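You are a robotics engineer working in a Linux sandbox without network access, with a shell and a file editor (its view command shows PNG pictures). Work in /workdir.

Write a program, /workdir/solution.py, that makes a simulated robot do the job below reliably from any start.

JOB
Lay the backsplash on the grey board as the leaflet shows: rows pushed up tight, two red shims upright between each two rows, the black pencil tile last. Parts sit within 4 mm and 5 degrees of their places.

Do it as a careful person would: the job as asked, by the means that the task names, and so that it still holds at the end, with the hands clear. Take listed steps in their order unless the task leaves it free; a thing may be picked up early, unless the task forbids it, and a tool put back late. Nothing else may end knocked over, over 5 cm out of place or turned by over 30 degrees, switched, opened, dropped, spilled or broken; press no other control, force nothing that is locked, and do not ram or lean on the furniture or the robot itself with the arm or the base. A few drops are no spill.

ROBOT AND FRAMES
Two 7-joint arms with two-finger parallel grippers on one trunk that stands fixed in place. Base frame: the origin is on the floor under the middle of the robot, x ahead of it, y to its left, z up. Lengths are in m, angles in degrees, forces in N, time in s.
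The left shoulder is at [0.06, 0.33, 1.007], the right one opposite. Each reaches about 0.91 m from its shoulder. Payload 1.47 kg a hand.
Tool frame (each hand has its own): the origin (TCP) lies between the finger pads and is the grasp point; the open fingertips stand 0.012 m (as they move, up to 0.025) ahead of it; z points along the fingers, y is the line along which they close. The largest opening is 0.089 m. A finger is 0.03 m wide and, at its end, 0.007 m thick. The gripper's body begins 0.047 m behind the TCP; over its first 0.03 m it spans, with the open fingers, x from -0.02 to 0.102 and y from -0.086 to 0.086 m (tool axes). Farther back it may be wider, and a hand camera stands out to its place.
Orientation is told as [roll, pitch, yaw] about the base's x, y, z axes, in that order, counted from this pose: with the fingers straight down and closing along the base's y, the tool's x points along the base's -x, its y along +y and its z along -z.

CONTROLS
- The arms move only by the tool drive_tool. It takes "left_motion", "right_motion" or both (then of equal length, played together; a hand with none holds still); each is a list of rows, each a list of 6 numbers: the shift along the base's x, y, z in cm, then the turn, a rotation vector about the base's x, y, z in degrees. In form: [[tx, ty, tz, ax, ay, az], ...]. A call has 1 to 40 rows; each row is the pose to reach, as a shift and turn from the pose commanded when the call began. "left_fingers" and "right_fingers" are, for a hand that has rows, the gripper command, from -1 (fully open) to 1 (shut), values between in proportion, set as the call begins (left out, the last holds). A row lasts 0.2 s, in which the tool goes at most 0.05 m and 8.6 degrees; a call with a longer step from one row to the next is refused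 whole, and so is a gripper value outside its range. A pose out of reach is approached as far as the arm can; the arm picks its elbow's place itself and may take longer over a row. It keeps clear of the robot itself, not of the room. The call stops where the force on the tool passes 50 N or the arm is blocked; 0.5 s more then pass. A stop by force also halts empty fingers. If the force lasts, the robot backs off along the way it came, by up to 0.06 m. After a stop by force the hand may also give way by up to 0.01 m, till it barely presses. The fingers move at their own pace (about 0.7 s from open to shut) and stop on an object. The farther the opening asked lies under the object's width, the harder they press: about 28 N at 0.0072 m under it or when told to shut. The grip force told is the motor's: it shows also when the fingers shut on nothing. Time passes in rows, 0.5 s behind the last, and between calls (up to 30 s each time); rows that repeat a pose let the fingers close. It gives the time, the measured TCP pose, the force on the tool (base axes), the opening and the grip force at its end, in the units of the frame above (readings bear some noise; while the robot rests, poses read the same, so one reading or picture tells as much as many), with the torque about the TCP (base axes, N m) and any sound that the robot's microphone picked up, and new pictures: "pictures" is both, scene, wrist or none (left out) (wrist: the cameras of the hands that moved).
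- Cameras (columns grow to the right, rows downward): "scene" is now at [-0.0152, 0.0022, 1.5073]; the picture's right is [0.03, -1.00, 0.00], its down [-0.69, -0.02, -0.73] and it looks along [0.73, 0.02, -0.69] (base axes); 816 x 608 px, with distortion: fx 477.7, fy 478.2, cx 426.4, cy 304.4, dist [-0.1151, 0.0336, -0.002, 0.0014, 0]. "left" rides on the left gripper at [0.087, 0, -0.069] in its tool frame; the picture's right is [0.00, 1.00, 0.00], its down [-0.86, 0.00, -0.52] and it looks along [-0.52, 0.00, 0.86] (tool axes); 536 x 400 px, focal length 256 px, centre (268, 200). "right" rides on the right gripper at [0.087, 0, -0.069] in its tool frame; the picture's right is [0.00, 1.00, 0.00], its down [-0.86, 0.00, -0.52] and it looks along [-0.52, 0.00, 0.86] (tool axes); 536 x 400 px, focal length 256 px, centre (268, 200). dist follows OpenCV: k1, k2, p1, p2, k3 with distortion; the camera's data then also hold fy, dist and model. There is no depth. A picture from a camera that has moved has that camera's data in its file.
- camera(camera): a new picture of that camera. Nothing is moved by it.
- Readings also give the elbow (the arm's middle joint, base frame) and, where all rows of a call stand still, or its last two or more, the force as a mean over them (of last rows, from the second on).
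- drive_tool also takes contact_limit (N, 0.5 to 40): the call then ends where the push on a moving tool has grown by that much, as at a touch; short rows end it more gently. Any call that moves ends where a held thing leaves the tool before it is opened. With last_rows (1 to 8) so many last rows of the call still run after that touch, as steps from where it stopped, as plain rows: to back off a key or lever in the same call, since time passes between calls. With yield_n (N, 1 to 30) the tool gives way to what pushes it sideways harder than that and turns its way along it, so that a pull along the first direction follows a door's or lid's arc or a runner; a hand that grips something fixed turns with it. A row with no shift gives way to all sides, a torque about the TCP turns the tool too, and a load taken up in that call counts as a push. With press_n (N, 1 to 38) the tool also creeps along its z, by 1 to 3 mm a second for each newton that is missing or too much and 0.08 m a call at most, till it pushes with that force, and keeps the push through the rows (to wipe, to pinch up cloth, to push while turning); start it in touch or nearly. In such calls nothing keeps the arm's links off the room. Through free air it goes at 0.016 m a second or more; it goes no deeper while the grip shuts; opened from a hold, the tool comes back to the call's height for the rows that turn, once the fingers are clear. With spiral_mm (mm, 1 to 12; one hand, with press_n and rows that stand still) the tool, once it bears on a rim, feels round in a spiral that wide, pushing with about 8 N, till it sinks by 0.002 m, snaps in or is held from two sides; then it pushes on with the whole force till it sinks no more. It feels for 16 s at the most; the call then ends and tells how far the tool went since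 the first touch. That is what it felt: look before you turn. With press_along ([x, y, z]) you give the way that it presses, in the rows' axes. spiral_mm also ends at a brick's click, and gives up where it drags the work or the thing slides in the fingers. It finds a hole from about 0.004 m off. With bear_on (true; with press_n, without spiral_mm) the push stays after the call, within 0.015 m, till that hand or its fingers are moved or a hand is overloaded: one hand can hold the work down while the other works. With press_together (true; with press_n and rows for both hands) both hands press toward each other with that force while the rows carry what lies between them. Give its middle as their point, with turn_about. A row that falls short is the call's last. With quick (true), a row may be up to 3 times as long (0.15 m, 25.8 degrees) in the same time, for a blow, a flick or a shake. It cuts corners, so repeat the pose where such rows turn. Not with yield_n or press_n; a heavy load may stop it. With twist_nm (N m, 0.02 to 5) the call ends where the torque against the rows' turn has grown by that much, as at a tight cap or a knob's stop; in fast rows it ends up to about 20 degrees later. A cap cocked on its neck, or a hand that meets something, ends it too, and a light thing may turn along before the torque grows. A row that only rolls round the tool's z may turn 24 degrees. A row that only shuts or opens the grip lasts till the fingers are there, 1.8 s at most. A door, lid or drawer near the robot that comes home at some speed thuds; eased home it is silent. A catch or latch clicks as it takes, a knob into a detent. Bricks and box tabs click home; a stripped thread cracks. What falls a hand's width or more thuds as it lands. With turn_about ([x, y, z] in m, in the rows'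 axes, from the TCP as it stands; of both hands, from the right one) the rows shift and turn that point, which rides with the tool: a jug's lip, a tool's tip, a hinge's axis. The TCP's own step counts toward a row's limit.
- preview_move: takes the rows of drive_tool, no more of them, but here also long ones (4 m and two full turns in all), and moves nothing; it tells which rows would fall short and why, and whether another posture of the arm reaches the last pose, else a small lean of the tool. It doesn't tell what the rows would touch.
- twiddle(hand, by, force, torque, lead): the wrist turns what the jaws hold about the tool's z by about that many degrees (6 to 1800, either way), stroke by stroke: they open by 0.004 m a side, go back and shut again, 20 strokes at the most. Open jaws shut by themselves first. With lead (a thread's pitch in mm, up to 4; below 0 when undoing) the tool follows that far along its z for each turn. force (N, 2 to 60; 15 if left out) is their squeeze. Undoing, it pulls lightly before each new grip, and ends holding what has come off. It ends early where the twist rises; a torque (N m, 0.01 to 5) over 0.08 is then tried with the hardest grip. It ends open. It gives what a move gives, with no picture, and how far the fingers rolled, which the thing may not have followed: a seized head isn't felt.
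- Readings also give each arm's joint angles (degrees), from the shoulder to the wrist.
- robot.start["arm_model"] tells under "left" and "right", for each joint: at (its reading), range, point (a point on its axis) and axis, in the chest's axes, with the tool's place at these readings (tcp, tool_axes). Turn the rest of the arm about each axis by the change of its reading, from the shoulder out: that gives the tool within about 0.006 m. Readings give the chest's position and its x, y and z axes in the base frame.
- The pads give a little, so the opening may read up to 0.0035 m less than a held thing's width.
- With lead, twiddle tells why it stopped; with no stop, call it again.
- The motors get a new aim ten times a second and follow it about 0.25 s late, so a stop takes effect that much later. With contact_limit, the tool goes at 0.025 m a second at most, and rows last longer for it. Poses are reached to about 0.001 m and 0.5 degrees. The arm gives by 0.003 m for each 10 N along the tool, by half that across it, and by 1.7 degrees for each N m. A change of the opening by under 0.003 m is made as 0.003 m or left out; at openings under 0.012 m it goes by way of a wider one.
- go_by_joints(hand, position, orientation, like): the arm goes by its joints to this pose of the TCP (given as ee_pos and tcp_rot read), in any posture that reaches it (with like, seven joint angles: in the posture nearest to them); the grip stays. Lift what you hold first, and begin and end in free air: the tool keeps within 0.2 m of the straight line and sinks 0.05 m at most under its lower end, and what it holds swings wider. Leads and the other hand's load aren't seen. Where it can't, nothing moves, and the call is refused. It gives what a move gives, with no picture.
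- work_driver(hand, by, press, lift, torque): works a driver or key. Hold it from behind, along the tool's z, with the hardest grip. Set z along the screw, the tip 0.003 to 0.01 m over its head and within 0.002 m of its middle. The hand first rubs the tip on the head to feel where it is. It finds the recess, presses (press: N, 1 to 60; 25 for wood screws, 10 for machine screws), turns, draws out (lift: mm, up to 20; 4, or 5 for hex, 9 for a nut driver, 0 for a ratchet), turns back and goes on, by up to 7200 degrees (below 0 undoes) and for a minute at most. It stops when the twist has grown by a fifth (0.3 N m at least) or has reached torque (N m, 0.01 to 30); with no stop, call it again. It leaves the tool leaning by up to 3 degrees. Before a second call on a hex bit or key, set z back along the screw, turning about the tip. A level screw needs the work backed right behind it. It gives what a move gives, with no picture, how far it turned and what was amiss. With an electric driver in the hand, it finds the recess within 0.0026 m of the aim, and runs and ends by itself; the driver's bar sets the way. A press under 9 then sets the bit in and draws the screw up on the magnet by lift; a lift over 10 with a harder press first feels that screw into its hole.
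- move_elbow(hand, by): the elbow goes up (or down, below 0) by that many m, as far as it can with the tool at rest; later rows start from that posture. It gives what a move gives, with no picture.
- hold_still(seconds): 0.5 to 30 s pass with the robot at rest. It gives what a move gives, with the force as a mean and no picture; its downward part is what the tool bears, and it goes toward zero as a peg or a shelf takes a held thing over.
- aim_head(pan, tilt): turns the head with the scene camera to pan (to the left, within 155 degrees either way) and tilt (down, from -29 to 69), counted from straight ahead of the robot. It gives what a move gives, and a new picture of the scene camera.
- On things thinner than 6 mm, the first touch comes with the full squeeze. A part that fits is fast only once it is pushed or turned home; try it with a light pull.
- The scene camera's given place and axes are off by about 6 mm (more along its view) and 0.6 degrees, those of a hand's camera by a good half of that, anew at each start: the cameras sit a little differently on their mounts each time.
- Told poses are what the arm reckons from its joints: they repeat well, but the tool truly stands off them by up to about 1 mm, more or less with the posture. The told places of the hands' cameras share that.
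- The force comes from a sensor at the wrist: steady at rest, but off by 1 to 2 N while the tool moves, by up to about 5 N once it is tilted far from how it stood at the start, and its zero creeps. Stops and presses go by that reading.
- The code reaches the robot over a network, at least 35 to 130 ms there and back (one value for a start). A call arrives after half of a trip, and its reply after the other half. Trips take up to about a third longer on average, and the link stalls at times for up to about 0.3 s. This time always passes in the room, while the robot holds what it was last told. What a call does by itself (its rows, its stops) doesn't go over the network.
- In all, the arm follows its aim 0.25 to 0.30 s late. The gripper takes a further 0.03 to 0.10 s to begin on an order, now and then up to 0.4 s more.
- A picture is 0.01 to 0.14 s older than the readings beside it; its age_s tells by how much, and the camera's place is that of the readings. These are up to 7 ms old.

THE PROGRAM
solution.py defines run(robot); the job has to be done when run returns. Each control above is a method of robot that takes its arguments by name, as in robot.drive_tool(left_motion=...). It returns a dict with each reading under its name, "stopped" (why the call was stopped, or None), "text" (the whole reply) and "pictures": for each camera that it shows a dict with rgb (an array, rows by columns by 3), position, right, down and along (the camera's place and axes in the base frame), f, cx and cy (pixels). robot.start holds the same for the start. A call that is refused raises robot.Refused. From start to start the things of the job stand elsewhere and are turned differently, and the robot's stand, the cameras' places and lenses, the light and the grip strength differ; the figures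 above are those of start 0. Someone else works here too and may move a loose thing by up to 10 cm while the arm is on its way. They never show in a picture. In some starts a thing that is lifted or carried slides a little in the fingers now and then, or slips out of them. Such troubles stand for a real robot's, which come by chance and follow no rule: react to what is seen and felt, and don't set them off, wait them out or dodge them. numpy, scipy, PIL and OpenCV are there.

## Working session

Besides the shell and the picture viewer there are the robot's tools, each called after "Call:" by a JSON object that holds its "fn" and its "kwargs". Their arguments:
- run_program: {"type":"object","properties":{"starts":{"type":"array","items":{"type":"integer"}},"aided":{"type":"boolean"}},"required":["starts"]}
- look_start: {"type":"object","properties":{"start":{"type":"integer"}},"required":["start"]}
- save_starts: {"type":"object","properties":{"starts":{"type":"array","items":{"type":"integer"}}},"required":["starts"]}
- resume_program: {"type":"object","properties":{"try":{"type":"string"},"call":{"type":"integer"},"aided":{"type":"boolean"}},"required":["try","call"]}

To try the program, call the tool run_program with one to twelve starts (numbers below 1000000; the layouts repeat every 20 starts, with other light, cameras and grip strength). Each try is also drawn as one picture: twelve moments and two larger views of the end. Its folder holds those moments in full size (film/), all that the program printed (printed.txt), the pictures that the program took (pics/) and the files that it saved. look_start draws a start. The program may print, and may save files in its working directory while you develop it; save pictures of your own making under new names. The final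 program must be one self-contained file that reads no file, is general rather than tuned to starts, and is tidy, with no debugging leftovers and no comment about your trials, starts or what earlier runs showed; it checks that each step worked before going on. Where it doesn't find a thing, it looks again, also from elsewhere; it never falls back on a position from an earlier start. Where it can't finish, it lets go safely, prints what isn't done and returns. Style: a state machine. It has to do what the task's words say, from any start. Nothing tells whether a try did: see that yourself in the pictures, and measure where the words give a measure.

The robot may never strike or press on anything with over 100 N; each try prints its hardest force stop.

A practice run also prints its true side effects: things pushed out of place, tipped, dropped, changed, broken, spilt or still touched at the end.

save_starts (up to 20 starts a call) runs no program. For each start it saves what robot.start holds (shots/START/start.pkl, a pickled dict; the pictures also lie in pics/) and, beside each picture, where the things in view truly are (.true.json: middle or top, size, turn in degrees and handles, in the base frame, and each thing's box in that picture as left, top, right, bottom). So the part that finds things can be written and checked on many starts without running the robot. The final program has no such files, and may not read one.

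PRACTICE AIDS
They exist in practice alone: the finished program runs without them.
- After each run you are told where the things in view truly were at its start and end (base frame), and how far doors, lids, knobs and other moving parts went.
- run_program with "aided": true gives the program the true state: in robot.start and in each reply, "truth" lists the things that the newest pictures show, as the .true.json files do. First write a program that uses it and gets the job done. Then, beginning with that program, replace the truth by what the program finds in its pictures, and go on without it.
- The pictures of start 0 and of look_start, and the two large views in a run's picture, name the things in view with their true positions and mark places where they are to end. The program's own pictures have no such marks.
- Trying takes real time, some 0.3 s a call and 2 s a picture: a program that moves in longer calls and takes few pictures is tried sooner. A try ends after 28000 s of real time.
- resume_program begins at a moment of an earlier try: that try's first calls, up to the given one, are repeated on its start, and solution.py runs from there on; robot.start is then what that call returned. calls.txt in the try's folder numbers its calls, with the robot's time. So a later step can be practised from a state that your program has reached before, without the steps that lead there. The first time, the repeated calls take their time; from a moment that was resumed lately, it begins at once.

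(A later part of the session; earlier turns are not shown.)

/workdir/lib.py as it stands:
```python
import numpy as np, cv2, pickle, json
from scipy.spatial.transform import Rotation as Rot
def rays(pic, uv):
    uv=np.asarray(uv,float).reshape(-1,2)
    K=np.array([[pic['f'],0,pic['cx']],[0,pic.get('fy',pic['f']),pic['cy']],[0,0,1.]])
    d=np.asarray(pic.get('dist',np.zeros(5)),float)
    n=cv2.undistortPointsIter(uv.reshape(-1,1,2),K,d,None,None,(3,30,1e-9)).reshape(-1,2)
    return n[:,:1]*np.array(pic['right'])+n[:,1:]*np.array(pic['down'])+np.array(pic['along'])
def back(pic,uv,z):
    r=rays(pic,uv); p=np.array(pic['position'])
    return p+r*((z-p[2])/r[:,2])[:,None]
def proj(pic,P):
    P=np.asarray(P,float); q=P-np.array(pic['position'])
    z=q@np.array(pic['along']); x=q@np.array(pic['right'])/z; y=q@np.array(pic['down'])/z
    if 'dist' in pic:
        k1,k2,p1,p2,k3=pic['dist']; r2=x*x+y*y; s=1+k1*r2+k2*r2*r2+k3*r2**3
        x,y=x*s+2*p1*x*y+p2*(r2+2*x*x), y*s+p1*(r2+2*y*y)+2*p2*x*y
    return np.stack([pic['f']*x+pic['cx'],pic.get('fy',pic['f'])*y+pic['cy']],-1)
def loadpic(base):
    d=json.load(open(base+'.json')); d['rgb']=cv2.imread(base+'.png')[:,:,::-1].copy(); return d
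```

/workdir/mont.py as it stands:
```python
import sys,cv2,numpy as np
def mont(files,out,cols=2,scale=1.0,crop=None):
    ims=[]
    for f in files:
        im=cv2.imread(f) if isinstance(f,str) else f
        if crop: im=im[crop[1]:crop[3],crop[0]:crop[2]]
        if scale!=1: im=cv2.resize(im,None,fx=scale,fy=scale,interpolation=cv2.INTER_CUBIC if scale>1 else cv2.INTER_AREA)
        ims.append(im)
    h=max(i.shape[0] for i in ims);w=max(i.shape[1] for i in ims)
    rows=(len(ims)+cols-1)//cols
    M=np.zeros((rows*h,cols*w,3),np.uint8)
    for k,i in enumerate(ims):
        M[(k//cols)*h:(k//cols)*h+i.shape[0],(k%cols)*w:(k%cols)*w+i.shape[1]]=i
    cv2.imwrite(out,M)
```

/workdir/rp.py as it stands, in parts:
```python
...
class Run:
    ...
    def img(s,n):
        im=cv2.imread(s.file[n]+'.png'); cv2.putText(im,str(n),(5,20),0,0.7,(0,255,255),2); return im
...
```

```bash
cd /workdir && head -c 29000 src/e_job.py
```

```text
# -------------------------------------------------------------------------------------------------------- job

CARRY_HEIGHT = 0.052          # of a carried part's underside above the board, which clears the standing shims
TILTS = (0, 10, 20, 28)
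SHIM_NUDGES = ((0, 0), (0.0015, 0), (-0.0015, 0), (0.003, 0), (-0.003, 0))
TILE_NUDGES = ((0, 0), (0.003, 0), (0, 0.003), (0, -0.003), (0.003, 0.005), (0.003, -0.005))
GOOD_MATCH = 0.7
SETBACKS_ALLOWED = 4

Grip = namedtuple("Grip", "cost arm pose room")


class State(Enum):
    FIND_BOARD = auto()
    CALIBRATE = auto()
    SURVEY = auto()
    CHOOSE = auto()
    APPROACH = auto()
    FREE = auto()
    GRIP = auto()
    CARRY = auto()
    SET_DOWN = auto()
    INSPECT = auto()
    CENTRE = auto()
    PUSH = auto()
    CHECK = auto()
    RECOVER = auto()
    FINISH = auto()
    DONE = auto()


class Job:
    """The state machine: each state has a method of its name, which returns the next state."""

    def __init__(self, robot):
        self.robot = robot
        self.arms = [Arm(robot, "left"), Arm(robot, "right")]
        self.head_mount, self.head_grey, self.head_view = np.zeros(6), None, None
        self.bench = None
        self.arm = self.slot = self.part = self.plan = self.held = None
        self.rows_checked = self.setbacks = self.looks = self.checks = 0

    def run(self):
        state = State.FIND_BOARD
        while state is not State.DONE:
            try:
                state = getattr(self, state.name.lower())()
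            except (Setback, self.robot.Refused) as setback:
                print(f"Setback in {state.name}: {setback}")
                self.setbacks += 1
                state = State.DONE if state is State.FINISH else State.RECOVER

    # -- getting to know the bench

    def find_board(self):
        for arm in self.arms:
            arm.home()
        base = Frame(np.zeros(3), np.eye(3))
        for pan, tilt in ((0, 55), (20, 45), (-20, 45), (0, 65)):
            view = View(self.robot.aim_head(pan=pan, tilt=tilt)["pictures"]["scene"])
            view.grey = view.mean_logs(lattice(np.arange(0.35, 0.75, 0.01), np.arange(-0.45, 0.45, 0.01), BOARD_HEIGHT))
            for found in search(view, BOARD, base, (0.3, 0.8), (-0.35, 0.35), BOARD_HEIGHT - BOARD.size[2], 0.004):
                board = Frame(found.origin, spin(wrap(found.yaw, 90)))
                board.origin = board.outward((-BOARD.size[0] / 2, 0, BOARD.size[2] / 2))
                if len(self.screws_in(view, board, 0.012)) >= 4:
                    self.bench, self.head_view = Bench(board), view
                    self.head_grey = self.grey_card(view)
                    return State.CALIBRATE
        print("The board was not found.")
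        return State.FINISH

    @staticmethod
    def screws_in(view, board, radius):
        found = [(screw, find_screw(view, board.outward(screw), radius)) for screw in SCREWS]
        return [(screw, pixel) for screw, pixel in found if pixel is not None]

    def grey_card(self, view):
        return view.mean_logs(self.bench.board.outward(lattice(np.linspace(0.03, 0.25, 12), np.linspace(-0.11, 0.11, 12))))

    def calibrate(self):
        """Feel the board's height, then fit its place and the three cameras' mounts to the screws seen."""
        board, heights = self.bench.board, []
        sightings = [(2, self.head_view, self.screws_in(self.head_view, board, 0.012))]
        for index, arm in enumerate(self.arms):
            self.take(arm)
            for u, v, h, heading, tilt in ((0.11, 0.0, 0.19, 0, 20), (0.13, 0.0, 0.18, -90, 15),
                                           (0.13, 0.06, 0.09, -90, 0), (0.07, 0.09, 0.08, 0, 0)):
                pose = pose_at(board.outward((u, v * arm.sign, h)), board.yaw + heading * arm.sign, tilt)
                view = arm.glide(pose, opening=0.0, look=True)
                sightings.append((index, view, self.screws_in(view, board, 0.028)))
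                if arm.grey is None:
                    arm.grey = self.grey_card(view)
            arm.glide(at_height(arm.pose, board.origin[2] + hang(0, 0) + 0.012))
            if not arm.feel(raised(arm.pose, -0.03), limit=3.5):
                raise Setback("the board was not felt")
            heights.append(arm.tool.origin[2] - hang(0, 0))

        def board_of(values):
            return Frame(np.append(board.origin[:2] + values[:2], np.mean(heights)), spin(board.yaw + np.degrees(values[2])))

        def misses(values):
            mounts, placed, result = values[3:].reshape(3, 6), board_of(values), []
            for index, view, screws in sightings:
                view.remount(mounts[index])
                result += [view.project(placed.outward(screw)) - pixel for screw, pixel in screws]
            return np.concatenate(result)

        doubt = np.concatenate([[1, 1, 1], np.tile([0.004] * 3 + [0.007] * 3, 2), [0.007] * 3 + [0.011] * 3])
        values = np.zeros(len(doubt))
        for softness in (5.0, 0.4):
            values = least_squares(lambda x: np.append(misses(x), 0.3 * x / doubt), values,
                                   loss="soft_l1", f_scale=softness, x_scale=0.001).x
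        if len(misses(values)) < 40 or np.median(abs(misses(values))) > 0.7:
            raise Setback("the cameras do not agree on the board")
        self.bench.board = board_of(values)
        self.arms[0].mount, self.arms[1].mount, self.head_mount = values[3:].reshape(3, 6)
        return State.SURVEY

    def survey(self):
        """Find the loose parts with the head camera."""
        for arm in self.arms:
            arm.rest()
        view = View(self.robot.camera(camera="scene")["pictures"]["scene"], self.head_mount, self.head_grey)
        self.bench.loose = self.tiles_in(view, SPAN_U, SPAN_V) + self.shims_in(view)
        return State.CHOOSE

    def tiles_in(self, view, span_u, span_v, kinds=TILES + (PENCIL,)):
        """The tiles in a view, apart from those that are laid."""
        bench, found = self.bench, []
        candidates = [part for kind in kinds for part in search(view, kind, bench.board, span_u, span_v, bench.table)]
        for part in sorted(candidates, key=lambda part: -part.match):
            if sum(other.kind is part.kind for other in found) == sum(slot.kind is part.kind for slot in bench.slots):
                continue
            if part.match < 0.45 or any(other.distance(part.origin) < 0 or part.distance(other.origin) < 0 for other in found):
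                continue
            z = bench.floor(part.origin) + part.half[2]
            part = refine([view], replace(part, origin=view.along_ray(part.origin, z)), reach=0.005)
            if part.match > GOOD_MATCH:
                found.append(part)
        return [part for part in found if not any(
            laid.kind.colour == part.kind.colour and laid.distance(part.origin) < 0 for laid in bench.laid)]

    def shims_in(self, view):
        """The shims that stand in the racks."""
        bench, shims = self.bench, []
        for sign in (-1, 1):
            span_v = sorted((sign * 0.2, sign * 0.45))
            found = []
            for point in red_patches(view, bench.board, (0.26, 0.34), span_v, bench.table + 0.033):
                shim = Part(np.append(point[:2], bench.table + 0.024), spin(bench.board.yaw + 90), SHIM)
                found.append(refine([view], shim, (0.01, 0.01, 0, 0, 0, 0), 0.005, above=bench.table + 0.027))
            if len(found) == 3 and len(bench.racks) < 2:
                u, v, _ = bench.board.inward(np.mean([shim.origin for shim in found], 0))
                bench.racks.append(bench.block(u, v, 0.028, 0.164, 0.011))
            shims += found
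        return shims

    # -- deciding what comes next

    def choose(self):
        """Within a row: lay the tiles, narrow the gap, set the shims, push the tiles up tight, and check it all."""
        bench = self.bench
        if self.rows_checked == len(bench.rows):
            return State.FINISH
        for row in bench.rows[:self.rows_checked + 1]:
            tiles = [slot for slot in row if slot.kind is not SHIM]
            if not all(slot.part for slot in tiles):
                return self.choose_part([slot for slot in tiles if not slot.part])
            due = [slot for slot in tiles if slot.pushed_to != bench.aim(slot)]
            ends = [slot for slot in due if slot.backed]
            shims = [slot for slot in row if not slot.part]
            if shims and not ends:
                return self.choose_part(shims)
            if due:
                self.slot = min(ends or due, key=lambda slot: self.pusher(slot)[0] is not self.arm)
                return State.PUSH
        return State.CHECK

    def choose_part(self, empty):
        """Take the easiest part for one of some empty slots, those at the ends of the row first."""
        options = []
        for slot in empty:
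            grips = [(self.best_grip(part, slot), part) for part in self.bench.loose if part.kind is slot.kind]
            grips = [(grip, part) for grip, part in grips if grip]
            if not grips:
                raise Setback(f"no {slot.kind.name} is in sight and in reach")
            grip, part = min(grips, key=lambda option: option[0].cost)
            options.append(((not slot.at_end, grip.room < LEAST_ROOM, grip.arm is not self.arm), slot, part, grip))
        _, self.slot, self.part, self.plan = min(options, key=lambda option: option[0])
        return State.APPROACH

    def strain(self, arm, *poses):
        """How awkward some poses are for an arm; infinite if one is out of reach or too near the leaflet."""
        stretch = max(arm.stretch(raised(pose, 0.04)) for pose in poses)
        if stretch > LONGEST_STRETCH or not all(map(self.bench.clear_of_leaflet, poses)):
            return np.inf
        return 0.1 * poses[0][4] + 100 * max(0.0, stretch - EASY_STRETCH)

    def easiest(self, poses, arms):
        """The arm and the pose that go together with the least strain."""
        arm, pose = min(((arm, pose) for arm in arms for pose in poses),
                        key=lambda option: self.strain(*option) + option[0].stretch(option[1]))
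        if self.strain(arm, pose) == np.inf:
            raise Setback("a place is out of reach")
        return arm, pose

    def grips(self, part):
        """Ways to take a part across its width: (point, way of the sides, height of the fingertips, room)."""
        height = part.top - {SHIM: 0.018, PENCIL: 0.0125}.get(part.kind, 0.0075)
        offsets = (0, -0.01, 0.01, -0.02, 0.02, -0.028, 0.028) if part.kind.size == FULL else (0,)
        for way in part.yaw + np.arange(0, 180, part.kind.turn):
            for offset in offsets:
                yield part.origin + spin(way)[:, 0] * offset, way, height, self.bench.room(part, way, offset, height)

    def best_grip(self, part, slot):
        """The best way for either arm to take a part such that it also reaches the slot, or None."""
        board, target, options = self.bench.board, self.bench.target(slot, slot.slack), []
        for (point, way, height, room), arm, tilt in product(self.grips(part), self.arms, TILTS):
            heading, turned = wrap(way + 20 * arm.sign, 180) - 20 * arm.sign, board.yaw - 90 * arm.sign
            pick = at_height(pose_at(point, heading, tilt), height + hang(part.kind.size[1], tilt))
            place = pose_at(target.origin + spin(turned - heading) @ (pick[:3] - part.origin), turned, tilt)
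            cost = (self.strain(arm, pick, place) + 100 * (room < LEAST_ROOM) + 500 * (AMPLE_ROOM - room)
                    + 100 * np.linalg.norm(point - part.origin) + 0.02 * abs(heading)
                    + 10 * np.linalg.norm(part.origin - target.origin)
                    + 20 * max(0.0, -arm.sign * board.inward(part.origin)[1]))
            if cost < np.inf:
                options.append(Grip(cost, arm, pick, room))
        return min(options, key=lambda grip: grip.cost, default=None)

    # -- fetching a part

    def take(self, arm):
        """Give the bench to one arm."""
        for other in self.arms:
            if other is not arm or other.twist > 100:
                other.rest()
        self.arm = arm

    def hover(self, pose, opening, look=False):
        """Bring the empty hand above a pose, passing over all that stands on the bench."""
        arm, clear = self.arm, self.bench.board.origin[2] + CARRY_HEIGHT
        above = at_height(pose, max(clear + hang(0.018, pose[4]), pose[2] + 0.05))
        if arm.pose[2] < clear + hang(0.018, arm.pose[4]) - 0.004:
            arm.glide(at_height(arm.pose, clear + hang(0.018, arm.pose[4])))
        return arm.glide(above, opening=opening, look=look)

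    def facing(self, shim):
        """The pose in which the fingers stand at a shim's two edges and the camera sees its face."""
        poses = [at_height(pose_at(shim.origin, self.bench.board.yaw, tilt), shim.top - 0.018 + hang(0.04, tilt))
                 for tilt in TILTS]
        return self.easiest(poses, [self.arm])[1]

    def approach(self):
        """Look at the chosen part from close by, for it may have been moved since it was last seen."""
        bench, arm, part = self.bench, self.plan.arm, self.part
        self.take(arm)
        if part.kind is SHIM:
            view = self.hover(self.facing(part), 0.056, look=True)
            seen = refine([view], part, (0.01, 0.01, 0, 0, 0, 0), above=part.top - 0.018)
        else:
            view = self.hover(self.plan.pose, min(part.kind.size[1] + 0.03, WIDEST), look=True)
            seen = refine([view], part)
        if seen.match < GOOD_MATCH:
            raise Setback(f"the {seen.kind.name} is not where it was")
        bench.loose.remove(self.part)
        for index, other in enumerate(bench.loose):
            if other.kind is not SHIM and other.distance(seen.origin) < 0.1:
                near = refine([view], other, (0.003, 0.003, 0, 0, 0, 2), 0.004)
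                bench.loose[index] = near if near.match > 0.85 else other
        bench.loose.append(seen)
        self.part, self.plan = seen, self.best_grip(seen, self.slot)
        if not self.plan or self.plan.arm is not arm:
            return State.CHOOSE
        return State.GRIP if self.plan.room >= LEAST_ROOM else State.FREE

    def free(self):
        """Draw a part that lies too close to its neighbours to where the fingers fit beside it."""
        bench, part = self.bench, self.part
        bottom = part.origin[2] - part.half[2]
        rim = part.outward(lattice(np.linspace(-1, 1, 21) * part.half[0], np.linspace(-1, 1, 7) * part.half[1]))
        least = min(bench.clearance(rim, bottom + 0.007, part).min() - 0.001, 0.003)
        bench.loose.remove(part)
        options = []
        for angle in np.arange(0, 360, 30):
            for length in np.arange(0.005, 0.061, 0.005):
                shift = spin(part.yaw + angle)[:, 0] * length
                if bench.clearance(rim + shift, bottom + 0.007, part).min() < least or (
                        bench.board.inward(part.origin + shift)[0] < min(bench.board.inward(part.origin)[0], 0.0)):
                    break
                room = max(room for *_, room in self.grips(replace(part, origin=part.origin + shift)))
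                options.append((min(room, LEAST_ROOM + 0.005) - length / 20, room, shift))
        bench.loose.append(part)
        _, room, shift = max(options, key=lambda option: option[0], default=(0, 0, 0))
        if room < LEAST_ROOM:
            raise Setback(f"there is no room to free the {part.kind.name}")
        self.drag(part, shift, [self.arm])
        self.plan = self.best_grip(part, self.slot)
        return State.APPROACH if self.plan else State.CHOOSE

    def drag(self, part, shift, arms):
        """Press the fingertips lightly on a part's top and draw it along."""
        heading, opening, poses = wrap(part.yaw, max(part.kind.turn, 90)), part.half[1], []
        for tilt in TILTS:
            lead = fingertip(opening) * np.sin(np.radians(tilt)) - FINGER_WIDTH / 2 * np.cos(np.radians(tilt)) * (tilt > 0)
            pose = pose_at(part.origin - spin(heading)[:, 0] * lead, heading, tilt)
            poses.append(at_height(pose, part.top + hang(opening, tilt)))
        arm, pose = self.easiest(poses, arms)
        self.take(arm)
        self.hover(pose, opening)
        arm.glide(raised(pose, 0.008))
        if not arm.feel(raised(pose, -0.008)):
            raise Setback(f"the {part.kind.name} was not felt")
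        goal = arm.pose + pose_at(shift * (1 + 0.001 / np.linalg.norm(shift)), 0)
        arm.creep(arm.pose, goal, goal, step=0.0015, press_n=5, press_along=[0, 0, -1])
        arm.glide(raised(arm.pose, 0.02))
        part.origin = part.origin + shift

    def grip(self):
        arm, part, pose, width = self.arm, self.part, self.plan.pose, self.part.kind.size[1]
        above = at_height(pose, part.top + 0.004 + hang(width, pose[4]))
        arm.glide(at_height(pose, arm.pose[2]), above, opening=width + self.plan.room - FINGER_THICKNESS)
        if arm.feel(pose, pose, step=0.0025, limit=4.0) and arm.pose[2] > pose[2] + 0.003:
            raise Setback(f"the fingers met something beside the {part.kind.name}")
        arm.set_fingers(0.0)
        if not arm.holds(width):
            raise Setback(f"the fingers missed the {part.kind.name}")
        tool = arm.tool
        self.held = Part(tool.inward(part.origin) * (1, 0, 1), tool.axes.T @ spin(pose[3]), part.kind)
        self.bench.loose.remove(part)
        return State.CARRY

    # -- laying it

    def in_hand(self):
        tool = self.arm.tool
        return Part(tool.outward(self.held.origin), tool.axes @ self.held.axes, self.held.kind)

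    def pose_for(self, origin, pitch=0.0):
        """The pose that brings the held part's middle to a point, turned as its slot asks and pitched so far."""
        heading = self.bench.board.yaw - 90 * self.arm.sign
        tilt = np.degrees(np.arctan2(self.held.axes[2, 0], self.held.axes[0, 0])) + pitch
        pose = pose_at(np.zeros(3), heading, tilt)
        return pose_at(origin - frame_of(pose).axes @ self.held.origin, heading, tilt)

    def carry(self):
        """Carry the part round the laid rows to above its slot, and see how it sits in the fingers."""
        arm, board = self.arm, self.bench.board
        above = self.pose_for(self.bench.target(self.slot, self.slot.slack).origin + CARRY_HEIGHT * UP)
        route = [at_height(arm.pose, max(above[2], arm.pose[2] + 0.02)), above]
        behind = board.inward(above[:3])[0] - board.inward(arm.pose[:3])[0]
        if self.slot.kind is PENCIL:
            route.insert(1, pose_at(route[0][:3], *above[3:]))
        elif self.slot.row and behind > 0.03:
            route.insert(1, pose_at(route[0][:3] + board.axes[:, 0] * behind, *(route[0][3:] + above[3:]) / 2))
        view = arm.glide(*route, look=self.slot.kind in TILES)
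        if not arm.holds(self.held.kind.size[1]):
            raise Setback(f"the {self.held.kind.name} left the fingers")
        if view:
            part, tool = self.in_hand(), arm.tool
            seen = max((refine([view], replace(part, origin=part.outward((slide, 0, 0))), IN_FINGERS, 0.01)
                        for slide in (0, -0.015, 0.015)), key=lambda fit: fit.match - np.linalg.norm(fit.origin - part.origin))
            if seen.match > 0.6 and np.linalg.norm(seen.origin - part.origin) > 0.002:
                self.held = Part(tool.inward(seen.origin) * (1, 0, 1), tool.axes.T @ seen.axes, seen.kind)
        return State.SET_DOWN

    def set_down(self):
        """Lower the part between its neighbours until it rests on the board, and let go of it."""
        arm, slot = self.arm, self.slot
        origin = self.bench.target(slot, slot.slack).origin
        pose = self.thread_pencil(origin) if slot.kind is PENCIL else self.enter(origin)
        if not arm.feel(raised(pose, 0.002), raised(pose, -0.008)):
            raise Setback(f"the {slot.kind.name} did not come to rest")
        slot.part, slot.pushed_to = self.bench.target(slot, slot.slack), None
        arm.set_fingers(0.026 if slot.kind is SHIM else arm.opening + 0.0045)
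        self.held = None
        return State.INSPECT

    def enter(self, origin):
        """Bring a tile or a shim to just above the board, shifting it a little wherever it meets a neighbour."""
        arm, slot, axes = self.arm, self.slot, self.bench.board.axes
        low, high = self.bench.lane(slot)
        entry, pose = (self.pose_for(origin + axes[:, 1] * (np.clip(slot.v, low + margin, high - margin) - slot.v))
                       for margin in np.minimum((0.004, 0.0008), (high - low) / 2))
        arm.glide(at_height(entry, arm.pose[2]))
        for nudge in SHIM_NUDGES if slot.kind is SHIM else TILE_NUDGES:
            shift = pose_at(axes[:, :2] @ nudge, 0)
            arm.glide(at_height(arm.pose, entry[2] + 0.015), raised(entry + shift, 0.015))
            if not arm.feel(raised(entry + shift, 0.003), step=0.0015):
                if not np.allclose(entry, pose) and arm.feel(raised(pose + shift, 0.003)):
                    return at_height(arm.pose + (entry - pose) * 0.3, pose[2])
                return pose + shift
        raise Setback(f"the {slot.kind.name} does not go into its place")

    def thread_pencil(self, origin):
        """The pencil tile just fits: dip one end, feel for the board and the batten with it, then level the tile."""
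        arm, way, lever = self.arm, self.bench.board.axes[:, 1] * -self.arm.sign, PENCIL.size[0] / 2
        dip, sag = 5.0, 0.0

        def dipped(pitch, shift, height):
            rise = np.sin(np.radians(pitch)) * lever
            return self.pose_for(origin + way * shift + (rise + height) * UP, sag - pitch)

        for start in (-0.012, -0.035):
            arm.glide(at_height(arm.pose, dipped(dip, start, 0.025)[2]), dipped(dip, start, 0.025))
            if not arm.feel(dipped(dip, start, -0.02), step=0.0015):
                raise Setback("the pencil tile did not find the board")
            height = arm.pose[2] - dipped(dip, start, 0.0)[2]
            arm.creep(dipped(dip, start, height + 0.003))
            if arm.feel(dipped(dip, start + 0.035, height + 0.003), limit=2.5):
                shift = (arm.pose - dipped(dip, 0.0, 0.0))[:3] @ way - 0.0006
                sag = np.degrees(height / lever)
                arm.creep(dipped(dip + sag, shift, 0.003))
                arm.feel(dipped(0, shift, 0.003), step=0.001)
                return dipped(0, shift, 0.0)
        raise Setback("the pencil tile did not find the batten")

    def inspect(self):
        """Rise from the part and see where it has come to lie."""
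        arm, slot = self.arm, self.slot
        view = arm.glide(raised(arm.pose, 0.012), raised(arm.pose, 0.045 if slot.kind is SHIM else 0.06), look=True)
        if slot.kind is SHIM:
            views = [view, self.hover(self.facing(slot.part), 0.056, look=True)]
            foot = slot.part.outward((0, 0, 0.005 - slot.part.half[2]))
            leans = [slot.part.axes @ Rotation.from_euler("x", lean, degrees=True).as_matrix() for lean in (0, -18, 18)]
            seen = max((refine(views, Part(foot + axes[:, 2] * (slot.part.half[2] - 0.005), axes, SHIM),
                               (0.008, 0.002, 0, 6, 0, 2), above=self.bench.board.origin[2] + 0.014)
                        for axes in leans), key=lambda fit: fit.match)
        else:
            seen = refine([view], slot.part)
        if seen.match > 0.5:
            slot.part = seen
        return State.CENTRE if slot.kind is SHIM and abs(self.bench.error(slot)[1]) > 0.0015 else State.CHOOSE

    def centre(self):
        """Bring a standing shim to its place along the joint by closing the fingers loosely on its edges."""
        arm, slot = self.arm, self.slot
        target, off = self.bench.target(slot, slot.slack), self.bench.error(slot)[1]
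        pose = self.facing(target)
        start = pose + pose_at(self.bench.board.axes[:, 1] * off, 0)
        self.hover(start, 0.046)
        if arm.feel(start, step=0.003):
            raise Setback(f"the fingers met the {slot}")
        arm.set_fingers(SHIM.size[0] + 0.002)
        arm.creep(pose, pose)
        arm.set_fingers(0.046)
        arm.glide(raised(pose, 0.05))
        slot.part = target
        return State.CHOOSE

    # -- pushing a row up tight

    def pusher(self, slot):
        """The arm, its pose at the touch with the part in its place, and the opening for the push."""
        board, poses = self.bench.board, []
        opening = min(slot.kind.size[0] - 0.024, 0.07)
        for tilt in TILTS:
            sine, cosine = np.sin(np.radians(tilt)), np.cos(np.radians(tilt))
            lead = 0.0145 * cosine + (0.0055 / cosine - fingertip(opening)) * sine
            u = slot.u + slot.kind.size[1] / 2 + lead + slot.slack + 0.005
            poses.append(pose_at(board.outward((u, slot.v, 0.003 + hang(opening, tilt))), board.yaw, tilt))
        arm, start = self.easiest(poses, self.arms)
        return arm, start - pose_at(board.axes[:, 0] * (slot.slack + 0.005), 0), opening

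    def push(self):
        """Push a part toward the near batten with the edges of both fingers, which also squares it."""
        slot, way, aim = self.slot, pose_at(self.bench.board.axes[:, 0], 0), self.bench.aim(self.slot)
        arm, pose, opening = self.pusher(slot)
        self.take(arm)
        start = pose + way * (max(self.bench.error(slot)[0], 0) + 0.005)
        self.hover(start, opening)
        arm.glide(raised(start, 0.015))
        if arm.feel(start, step=0.003, limit=4.0):
            raise Setback(f"the fingers met something behind the {slot}")
        if slot.backed and not aim:
            arm.feel(pose - way * 0.004, pose - way * 0.004, step=0.0007, limit=5.0)
        else:
            arm.feel(pose + way * aim, pose + way * aim, pose + way * aim, step=0.0007, limit=4.0)
        left = (arm.tool.origin - pose[:3]) @ way[:3]
        slot.part, slot.pushed_to = self.bench.target(slot, max(left, 0)), aim
        arm.glide(arm.pose + way * 0.004, raised(arm.pose + way * 0.004, 0.052))
        return State.CHOOSE

    def check(self):
        """Measure all that is laid, from above, and go back to whatever is not in its place."""
        bench, board = self.bench, self.bench.board
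        pose = pose_at(board.outward((0.085, 0.0, 0.15)), board.yaw, 20)
        self.take(self.arm if self.strain(self.arm, pose) < 3 else self.easiest([pose], self.arms)[0])
        view = self.arm.glide(pose, opening=0.0, look=True)
        for slot in bench.slots:
            if slot.part and slot.kind is SHIM:
                slot.part = refine([view], bench.target(slot), (0.005, 0.001, 0, 5, 3, 1), 0.006, board.origin[2] + 0.013)
            elif slot.part:
                slot.part = refine([view], slot.part, reach=0.004)
        self.rows_checked += 1
        return State.CHOOSE

    # -- trouble and the end

    def recover(self):
        """Empty the hand without dropping anything, then look at the bench anew or give up."""
        arm = self.arm
        if arm and self.setbacks <= SETBACKS_ALLOWED + 3:
            if self.held and arm.holds(self.held.kind.size[1]):
                z = self.plan.pose[2] + 0.065
                arm.glide(at_height(arm.pose, z), at_height(self.plan.pose, z), raised(self.plan.pose, 0.015))
                arm.feel(raised(self.plan.pose, -0.005))
            if arm.opening < 0.06:
                arm.set_fingers(arm.opening + 0.005)
            self.held = None
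            arm.glide(raised(arm.pose, 0.05))
        if self.setbacks > SETBACKS_ALLOWED:
            return State.FINISH
        return State.SURVEY if self.head_mount.any() else State.FIND_BOARD

    def finish(self):
        for arm in self.arms:
            arm.rest()
        missing = [str(slot) for slot in self.bench.slots if not slot.part] if self.bench else ["everything"]
        print("Not done: " + "; ".join(missing) if missing else "The backsplash is laid.")
        return State.DONE


def run(robot):
    Job(robot).run()
```

```bash
cd /workdir && cat src/z_dev.py build.sh ed.py rp.py sb.sh lg.sh; ls; ls runs 2>/dev/null | tail -20
```

```text
# ================================================================================== development logging only
import time as _time, traceback as _tb
np.set_printoptions(precision=4, suppress=True, linewidth=200)
_LOG = open("log.txt", "w")
def _p(*a):
    print(*a, file=_LOG); _LOG.flush()
_J = []
def _pp(part):
    b = _J[0].bench.board
    e = Rotation.from_matrix(b.axes.T @ part.axes).as_euler("xyz", degrees=True)
    return "%s uvh %s rpy %s m%.2f" % (part.kind.name, (b.inward(part.origin) * 1000).round(1), e.round(1), part.match)
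class _Robot:
    def __init__(s, r):
        s._r = r; s.start = r.start; s.Refused = r.Refused; s.n = 0; s.t = 0; s.truth = []
    def __getattr__(s, name):
        f = getattr(s._r, name)
        def g(**k):
            s.n += 1
            r = f(**k); s.t = r.get("t", s.t)
            side = k.get("hand") or ("left" if "left_motion" in k else "right" if "right_motion" in k else None)
            if side:
                b = _J[0].bench.board if _J[0].bench else Frame(np.zeros(3), np.eye(3))
                _p("   #%d t%.1f %s %s n%d uvh%s rot%s F%s w%.4f j%s %s %s" % (
                    s.n, s.t, name[:5], side[0], len(k.get(side + "_motion", [])), (b.inward(r[side + "_ee_pos"]) * 1000).round(1),
                    np.array(r[side + "_tcp_rot"]).round(1), np.array(r[side + "_ft_force"]).round(1), r[side + "_grip_width"],
                    np.array(r[side + "_joint angles"]).round().astype(int),
                    " ".join("%s=%s" % (a, k[a]) for a in ("contact_limit", "press_n") if a in k) + (" PIC" if r.get("pictures") else ""), (r["stopped"] or "").replace("the force on the tool changed by as much as was asked","TOUCH").split("; the commanded")[0][:150]))
            else:
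                _p("   #%d %s" % (s.n, name))
            if r.get("pictures") and r.get("truth"):
                s.truth = r["truth"]["things"] if isinstance(r["truth"], dict) else r["truth"]
                if side and _J[0].bench:
                    for t in s.truth:
                        if np.linalg.norm(np.array(t["centre"][:2]) - r[side + "_ee_pos"][:2]) < 0.035:
                            _p("        TRUE", t["name"], (b.inward(t["centre"]) * 1000).round(1), t["yaw"], "tilt", t["tilt"])
            return r
        return g
import pickle as _pk
_REC = {"views": {}, "fits": []}
_vinit, _refine = View.__init__, refine
def _vi(self, picture, mount=np.zeros(6), grey=None, hidden=()):
    _vinit(self, picture, mount, grey, hidden)
    self.n = _J[0].robot.n
    _REC["views"][self.n] = dict(pos=np.array(picture["position"]), mount=mount, grey=grey, hidden=hidden, truth=_J[0].robot.truth)
View.__init__ = _vi
def refine(views, part, freedom=FLAT, reach=0.008, above=-np.inf):
    r = _refine(views, part, freedom, reach, above)
    _REC["fits"].append(dict(views=[v.n for v in views], origin=part.origin, axes=part.axes, kind=part.kind.name, freedom=freedom, reach=reach, above=above, out=(r.origin, r.axes, r.match), state=_J[0].now))
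    return r
def _wrap_state(name):
    f = getattr(Job, name)
    def g(self):
        t0 = _time.process_time(); self.now = name
        _p("%s [%s]" % (name.upper(), self.slot))
        try:
            r = f(self)
        except Setback as e:
            _p("  SETBACK", e); print("  at call", self.robot.n); raise
        if name == "calibrate":
            _p("  board", self.bench.board.origin, self.bench.board.yaw, [a.mount * 1000 for a in self.arms], self.head_mount * 1000)
        if name == "survey":
            for p in self.bench.loose: _p("  loose", _pp(p))
        if name == "approach": _p("  seen", _pp(self.part), self.plan and (self.plan.arm.side, self.plan.pose[3:], self.plan.room))
        if name in ("grip", "carry") and self.held: _p("  held", _pp(self.in_hand()), "in tool", (self.held.origin * 1000).round(1), Rotation.from_matrix(self.held.axes * (1, -1, -1)).as_euler("xyz", degrees=True).round(1))
        if name in ("inspect", "push") and self.slot.part: _p("  laid", _pp(self.slot.part), "err", (np.array(self.bench.error(self.slot)) * (1000, 1000, 1)).round(1))
        if name == "check":
            for s in self.bench.slots:
                if s.part: _p("  check", _pp(s.part), "err", (np.array(self.bench.error(s)) * (1000, 1000, 1)).round(1))
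        dt = _time.process_time() - t0
        if dt > 1.5: _p("  cpu %.1f" % dt)
        return r
    setattr(Job, name, g)
for _s in State:
    if _s is not State.DONE: _wrap_state(_s.name.lower())
def run(robot):
    r = _Robot(robot); j = Job(r); _J.append(j)
    try:
        j.run()
    except Exception:
        _p(_tb.format_exc()); print(_tb.format_exc())
    if j.bench: _REC["board"] = (j.bench.board.origin, j.bench.board.axes)
    _pk.dump(_REC, open("rec.pkl", "wb"))
    print("calls", r.n, "t", r.t, "setbacks", j.setbacks)
    if j.bench: print("board", j.bench.board.origin, round(j.bench.board.yaw, 2))
#!/bin/bash
cd /workdir
if [ "$1" = final ]; then cat src/[a-y]_*.py > solution.py; else cat src/[a-z]_*.py > solution.py; fi
python3 -m py_compile solution.py && wc -l solution.py
F={'A':'src/a_model.py','B':'src/b_vision.py','C':'src/c_arm.py','D':'src/d_bench.py','J':'src/e_job.py','Z':'src/z_dev.py'}
def sub(f,a,b,n=1):
    f=F.get(f,f); s=open(f).read(); assert a in s,(f,a); open(f,'w').write(s.replace(a,b) if n==0 else s.replace(a,b,n))
def between(f,a,b,new):
    f=F.get(f,f); s=open(f).read(); i=s.index(a); j=s.index(b,i) if b else len(s); open(f,'w').write(s[:i]+new+s[j:])
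"""replay helpers: R=Run('runs/008_start2'); R.view(n); R.fits"""
import glob,pickle,json,sys,time
exec(''.join(open(f).read() for f in sorted(glob.glob('/workdir/src/[a-y]_*.py'))))
from lib import loadpic
from mont import mont
np.set_printoptions(precision=4,suppress=True,linewidth=190)
KINDS={k.name:k for k in TILES+(PENCIL,SHIM)}
class Run:
    def __init__(s,d):
        if not d.startswith('runs'): a,_,b=d.partition('.'); d=glob.glob(f'/workdir/runs/{int(a):03d}_'+('start'+b if b else '*'))[0]
        s.d=d; s.rec=pickle.load(open(d+'/rec.pkl','rb')); s.fits=s.rec['fits']; s.board=Frame(*s.rec['board'])
        files=[f[:-5] for f in sorted(glob.glob(d+'/pics/*.json'),key=lambda f:int(f.split('/')[-1].split('_')[0])) if 'true' not in f and '/000_' not in f]
        pos=[np.array(json.load(open(f+'.json'))['position']) for f in files]; s.file={}; k=0
        for n,v in s.rec['views'].items():
            j=k
            while j<len(files) and np.linalg.norm(pos[j]-v['pos'])>2e-4: j+=1
            if j<len(files): s.file[n]=files[j]; k=j+1
    def view(s,n):
        v=s.rec['views'][n]; return View(loadpic(s.file[n]),v['mount'],v['grey'],v['hidden'])
    def img(s,n):
        im=cv2.imread(s.file[n]+'.png'); cv2.putText(im,str(n),(5,20),0,0.7,(0,255,255),2); return im
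    def part(s,f): return Part(f['origin'],f['axes'],KINDS[f['kind']])
    def pp(s,p): return '%s %s %s m%.2f'%(p.kind.name,(s.board.inward(p.origin)*1000).round(1),Rotation.from_matrix(s.board.axes.T@p.axes).as_euler('xyz',degrees=True).round(1),p.match)
def draw(v,parts,s=2,above=-9,mask=False):
    im=v.picture['rgb'][...,::-1].copy()
    if mask: im[v.clear<1]=im[v.clear<1]//2+np.array([60,0,60],np.uint8)
    im=cv2.resize(im,None,fx=s,fy=s,interpolation=cv2.INTER_CUBIC)
    for p in parts:
        for q in v.project(p.outward(outline(v,p,above)[0])): cv2.circle(im,tuple((q*s+(s-1)/2).round().astype(int).tolist()),1,(0,255,255),-1)
    return im
if __name__=='__main__':
    R=Run(sys.argv[1]); ns=[int(a) for a in sys.argv[2:]]
    mont([R.img(n) for n in ns],'/workdir/v/a.png',min(3,len(ns)))
#!/bin/bash
# sb.sh RUN START CALL BEFORE AFTER
sed -E 's/ j\[[^]]*\]//; s/ +/ /g; s/contact_limit/cl/; s/stopped in row ([0-9]+) \([a-z ]*\)/@\1/; s/ t[0-9.]+ drive//' /workdir/runs/$(printf %03d $1)_start$2/log.txt | grep -v "^CHOOSE\| loose \| check " | cut -c1-150 | grep -m1 -B$4 -A$5 -- "#$3 "
#!/bin/bash
# lg.sh RUN START PATTERN NLINES
sed -E 's/ j\[[^]]*\]//' /workdir/runs/$(printf %03d $1)_start$2/log.txt | cut -c1-${5:-170} | grep -m1 -A$4 -- "$3"
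__pycache__
ba.py
build.sh
cs.py
ed.py
head.py
kin.py
leaf.py
lg.sh
lib.py
m1.py
m2.py
m3.py
mont.py
mount_left.npy
mount_right.npy
pics
rp.py
runs
sb.sh
shots
solution.py
src
start0
t1.py
t2.py
t_det.py
t_err.py
t_fit.py
t_hand.py
t_leaf.py
t_log.py
t_shim.py
t_slide.py
tri.py
v
002_start9
003_start2
004_start2
005_start2
006_start2
007_start2
008_start2
009_start2
010_start0
011_start0
011_start19
011_start7
012_start21
012_start23
012_start24
012_start25
012_start26
012_start27
012_start28
012_start29
```

```bash
cd /workdir && ls runs/012_start24 runs/012_start24/film; tail -12 runs/012_start24/printed.txt; tail -12 runs/012_start27/printed.txt; python3 - <<'E'
from rp import *
R=Run('12.24'); ns=sorted(R.file); print(ns[-8:]); 
cv2.imwrite('v/a.png',R.img(ns[-1]))
R=Run('12.27'); ns=sorted(R.file); print(ns[-8:]); 
cv2.imwrite('v/b.png',R.img(ns[-1]))
E
```

```text
runs/012_start24:
calls.txt
film
film.png
log.txt
pics
printed.txt
rec.pkl
solution.py

runs/012_start24/film:
00_0s.png
01_33s.png
02_69s.png
03_99s.png
04_147s.png
05_213s.png
06_308s.png
07_432s.png
08_603s.png
09_707s.png
10_794s.png
11_830s.png
Setback in CARRY: the left arm was stopped: stopped in row 5 (left hand): the held thing left the tool; the commanded pose is now the measured one
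  at call 325
Setback in CARRY: the left arm was stopped: stopped in row 5 (left hand): the held thing left the tool; the commanded pose is now the measured one
  at call 330
Setback in APPROACH: the shim is not where it was
  at call 335
Setback in APPROACH: the shim is not where it was
  at call 341
Setback in APPROACH: the shim is not where it was
Not done: shim of row 4 at +110 mm; shim of row 4 at -110 mm; pencil tile of row 5 at +0 mm
calls 344 t 829.5 setbacks 5
board [ 0.3204 -0.0906  0.7511] -0.13
Setback in SET_DOWN: the blue tile does not go into its place
  at call 214
Setback in SET_DOWN: the blue tile does not go into its place
  at call 238
Setback in SET_DOWN: the blue tile does not go into its place
  at call 262
Setback in SET_DOWN: the blue tile does not go into its place
  at call 263
Setback in RECOVER: the right arm was stopped: stopped in row 14 (right hand): the held thing left the tool; the commanded pose is now the measured one
Not done: blue tile of row 3 at +82 mm; white tile of row 3 at -28 mm; green half tile of row 3 at -110 mm; shim of row 3 at +110 mm; shim of row 3 at -110 mm; white half tile of row 4 at +110 mm; blue tile of row 4 at +28 mm; white tile of row 4 at -82 mm; shim of row 4 at +110 mm; shim of row 4 at -110 mm; pencil tile of row 5 at +0 mm
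calls 266 t 636.8 setbacks 6
board [0.4204 0.0099 0.7511] -0.11
[309, 321, 329, 330, 334, 335, 340, 341]
[197, 201, 220, 221, 225, 244, 245, 249]
```

View /workdir/v/a.png

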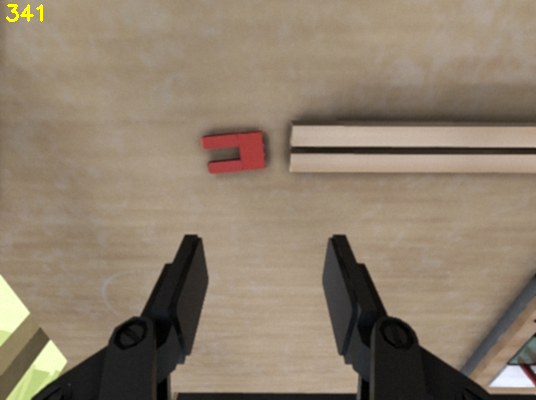

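View /workdir/v/b.png

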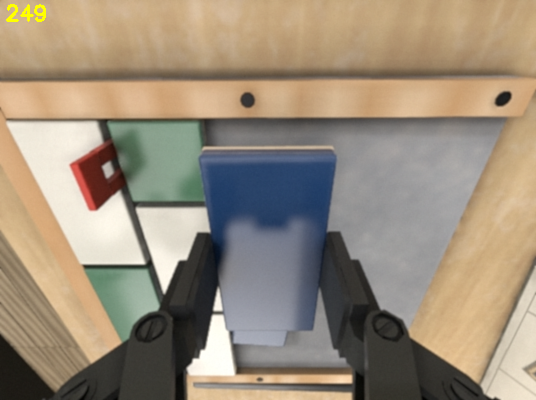

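```bash
cd /workdir && ./sb.sh 12 24 325 14 22; grep -c . runs/012_start24/log.txt; grep -h "left the tool" runs/*/log.txt | sed -E 's/ j\[[^]]*\]//' | cut -c1-170
```

```text
 #318 l n6 uvh[240.3 109.8 28.5] rot[ 0.1 -0.2 -180. ] F[-0.2 0.4 -0.6] w0.0264 cl=4.0 
 #319 l n17 uvh[230.2 109.8 29.2] rot[ 0.2 -0.2 -180. ] F[-0.1 0.2 -0.6] w0.0264 cl=4.0 
 #320 l n5 uvh[234.3 110.2 80.8] rot[ 0.2 -0.2 -180. ] F[-0.2 0.1 -0.6] w0.0264 
 laid white half tile uvh [190.7 110. 5. ] rpy [ 0. 0. 90.] m0.00 err [ 2.5 0. -0. ]
APPROACH [shim of row 4 at +110 mm]
 #321 l n10 uvh[293.7 351.7 89.8] rot[ 0.2 -0.2 -180. ] F[-0.3 0.2 -0.7] w0.0564 PIC 
 TRUE tile shim [293.7 353.3 12.9] -90.0 tilt 0
 seen shim uvh [295.1 352.2 13. ] rpy [ 0. 0. 90.] m0.94 ('left', array([-90.1348, 0. ]), 0.018)
GRIP [shim of row 4 at +110 mm]
 #322 l n21 uvh[294.8 352. 61.4] rot[ 0.1 -0.2 90. ] F[-0.2 0.5 -0.7] w0.0156 
 #323 l n10 uvh[294.9 352.4 40.3] rot[ 0.1 -0.2 90. ] F[-0.3 0.5 -0.6] w0.0156 cl=4.0 
 #324 l n4 uvh[294.9 352.5 40.3] rot[ 0.1 -0.2 90. ] F[-0.6 0.4 -0.1] w0.0044 
 held shim uvh [294.8 352.2 13. ] rpy [ 0. 0. -90.] m0.00 in tool [ 0.4 -0. 27.3] [0.1 0.2 0.1]
CARRY [shim of row 4 at +110 mm]
 #325 l n14 uvh[285.8 334.3 99.7] rot[ 0. -0.2 89.9] F[-0.1 0.1 -0.4] w0.0000 @5: the held thing left the tool
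 SETBACK the left arm was stopped: @5: the held thing left the tool; the commanded pose is now the measured one
RECOVER [shim of row 4 at +110 mm]
 #326 l n4 uvh[286. 334.2 99.4] rot[ 0.1 -0.2 90.1] F[-0.2 0.6 -0.8] w0.0040 
 #327 l n3 uvh[285.9 334.4 149.4] rot[ 0.1 -0.2 90.1] F[-0.3 0.4 -0.6] w0.0040 
SURVEY [shim of row 4 at +110 mm]
 #328 l n19 uvh[-21.3 510.8 269.2] rot[ 0.1 0. 180. ] F[-0.2 0.2 -0.6] w0.0040 
 #329 camera
APPROACH [shim of row 4 at +110 mm]
 #330 l n14 uvh[264.2 401.8 89. ] rot[ -0.2 -0.3 -179.9] F[-0.2 0.5 -0.5] w0.0560 PIC 
 TRUE tile shim [287.6 423.2 -9.1] 6.0 tilt 90
 SETBACK the shim is not where it was
RECOVER [shim of row 4 at +110 mm]
 #331 l n4 uvh[264.1 401.9 89. ] rot[ -0.2 -0.3 -179.9] F[-0.4 0.1 -0.4] w0.0608 
 #332 l n3 uvh[265.1 403.1 139.7] rot[ -0.2 -0.3 -179.9] F[-0.2 0.5 -0.6] w0.0608 
SURVEY [shim of row 4 at +110 mm]
 #333 l n13 uvh[-21.9 509.9 268.6] rot[ 0. -0.3 179.9] F[ 0.2 0.5 -0.3] w0.0608 
 #334 camera
APPROACH [shim of row 4 at +110 mm]
 #335 l n14 uvh[264.4 401.8 89.4] rot[ 0. -0.2 -180. ] F[-0.1 0.5 -0.4] w0.0560 PIC 
 TRUE tile shim [287.6 423.2 -9.1] 6.0 tilt 90
 SETBACK the shim is not where it was
RECOVER [shim of row 4 at +110 mm]
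717
   #234 t563.5 drive l n14 uvh[289.  284.2  99.6] rot[-0.4  0.4 89.4] F[ 0.1  0.  -0.4] w0.0000  stopped in row 5 (left hand): the held thing left the tool
  SETBACK the left arm was stopped: stopped in row 5 (left hand): the held thing left the tool; the commanded pose is now the measured one
   #325 t786.5 drive l n14 uvh[285.8 334.3  99.7] rot[ 0.  -0.2 89.9] F[-0.1  0.1 -0.4] w0.0000  stopped in row 5 (left hand): the held thing left the tool
  SETBACK the left arm was stopped: stopped in row 5 (left hand): the held thing left the tool; the commanded pose is now the measured one
   #168 t420.7 drive r n30 uvh[139.1  24.5  77.4] rot[ -0.5   0.2 -95.5] F[ 0.1  0.3 -0.2] w0.0000  PIC stopped in row 26 (right hand): the held thing left the tool
  SETBACK the right arm was stopped: stopped in row 26 (right hand): the held thing left the tool; the commanded pose is now the measured one
   #263 t630.3 drive r n23 uvh[ 181.4 -251.4   79.8] rot[  -0.5    0.4 -136.5] F[ 0.1 -0.3 -0.5] w0.0000  stopped in row 14 (right hand): the held thing left the tool
  SETBACK the right arm was stopped: stopped in row 14 (right hand): the held thing left the tool; the commanded pose is now the measured one
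   #265 t635.5 drive l n23 uvh[223.9 402.6  77.8] rot[   0.3    0.4 -174.7] F[ 0.4 -0.2 -0.2] w0.0011  PIC stopped in row 5 (left hand): the held thing left the tool
  SETBACK the left arm was stopped: stopped in row 5 (left hand): the held thing left the tool; the commanded pose is now the measured one
```

```bash
cd /workdir && python3 - <<'E'
from rp import *
R=Run('12.24'); ns=sorted(R.file)
cv2.imwrite('v/a.png',R.img(340))
E
```

```text
(no output)
```

View /workdir/start0/pics/000_scene.png

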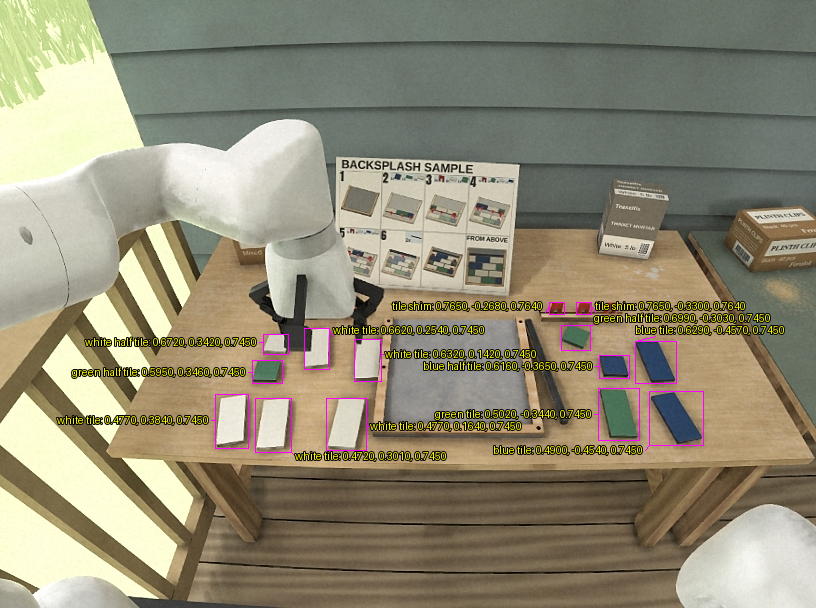

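View /workdir/v/a.png

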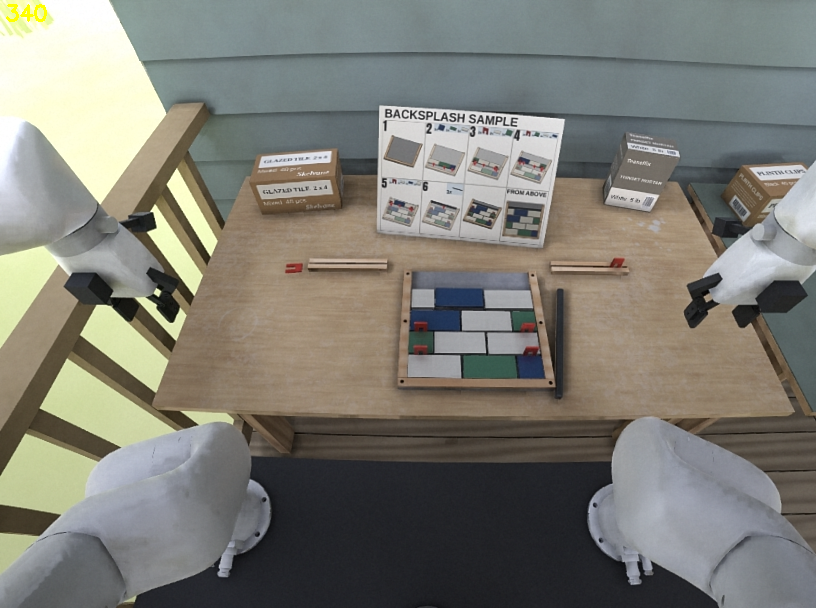

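```bash
cd /workdir && cat kin.py | head -70; python3 - <<'E'
import pickle
s=pickle.load(open('shots/0/start.pkl','rb'))
for j in s['arm_model']['left']['joints']: print(j['range'])
E
./sb.sh 12 24 234 2 14
```

```text
import numpy as np,pickle
from scipy.spatial.transform import Rotation as Rot
np.set_printoptions(precision=4,suppress=True,linewidth=160)
s=pickle.load(open('shots/0/start.pkl','rb'))
def fk(h,q):
    m=s['arm_model'][h]; R=np.eye(3);t=np.zeros(3); P=[];A=[]
    for p,a,q0,qi in zip(m['point'],m['axis'],m['at'],q):
        p=np.array(p);a=np.array(a)/np.linalg.norm(a)
        P.append(R@p+t);A.append(R@a)
        Ri=Rot.from_rotvec(a*np.radians(qi-q0)).as_matrix()
        t=t+R@(p-Ri@p);R=R@Ri
    c=np.array(s['chest position'])
    return R@np.array(m['tcp'])+t+c, R@np.array(m['tool_axes']).T, np.array(P)+c,np.array(A)
if __name__=='__main__':
    for h in ('left','right'):
        p,R,P,A=fk(h,[0]*7); print(h,p,'\n',R,'\n',P,'\n',A)
    for j4 in (0,10,20,30,40,50,60):
        p,R,P,A=fk('right',[0,0,0,j4,0,0,0]); print(j4,np.linalg.norm(P[5]-P[1]))
 held shim uvh [294.8 290. 13. ] rpy [ 0. 0. -90.] m0.00 in tool [-0.4 -0. 27.6] [-0.4 -0.3 -0.5]
CARRY [shim of row 3 at +110 mm]
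 #234 l n14 uvh[289. 284.2 99.6] rot[-0.4 0.4 89.4] F[ 0.1 0. -0.4] w0.0000 @5: the held thing left the tool
 SETBACK the left arm was stopped: @5: the held thing left the tool; the commanded pose is now the measured one
RECOVER [shim of row 3 at +110 mm]
 #235 l n4 uvh[288.9 284.2 99.6] rot[-0.4 0.3 89.4] F[-0.2 0.1 -0.4] w0.0040 
 #236 l n3 uvh[289. 284.2 150. ] rot[-0.4 0.4 89.4] F[ 0.1 0. -0.3] w0.0040 
SURVEY [shim of row 3 at +110 mm]
 #237 l n19 uvh[-22. 510.4 269. ] rot[ -0.3 0.2 179.6] F[-0.1 0.4 -0.3] w0.0040 
 #238 camera
 cpu 1.7
APPROACH [shim of row 3 at +110 mm]
 #239 l n17 uvh[292.6 290.7 92.4] rot[ -0.6 20.3 179.6] F[0.4 0. 0.3] w0.0560 PIC 
 TRUE tile shim [292.9 292.3 12.9] -90.0 tilt 2
 seen shim uvh [294.1 291.5 13. ] rpy [ 0. 0. 90.] m1.00 ('left', array([-90.1348, 0. ]), 0.018)
GRIP [shim of row 3 at +110 mm]
 #240 l n21 uvh[294.5 291.2 62.2] rot[-0.4 0.5 89.4] F[-0.2 0.1 -0.4] w0.0148 Traceback (most recent call last):
  File "<stdin>", line 3, in <module>
KeyError: 'joints'
```

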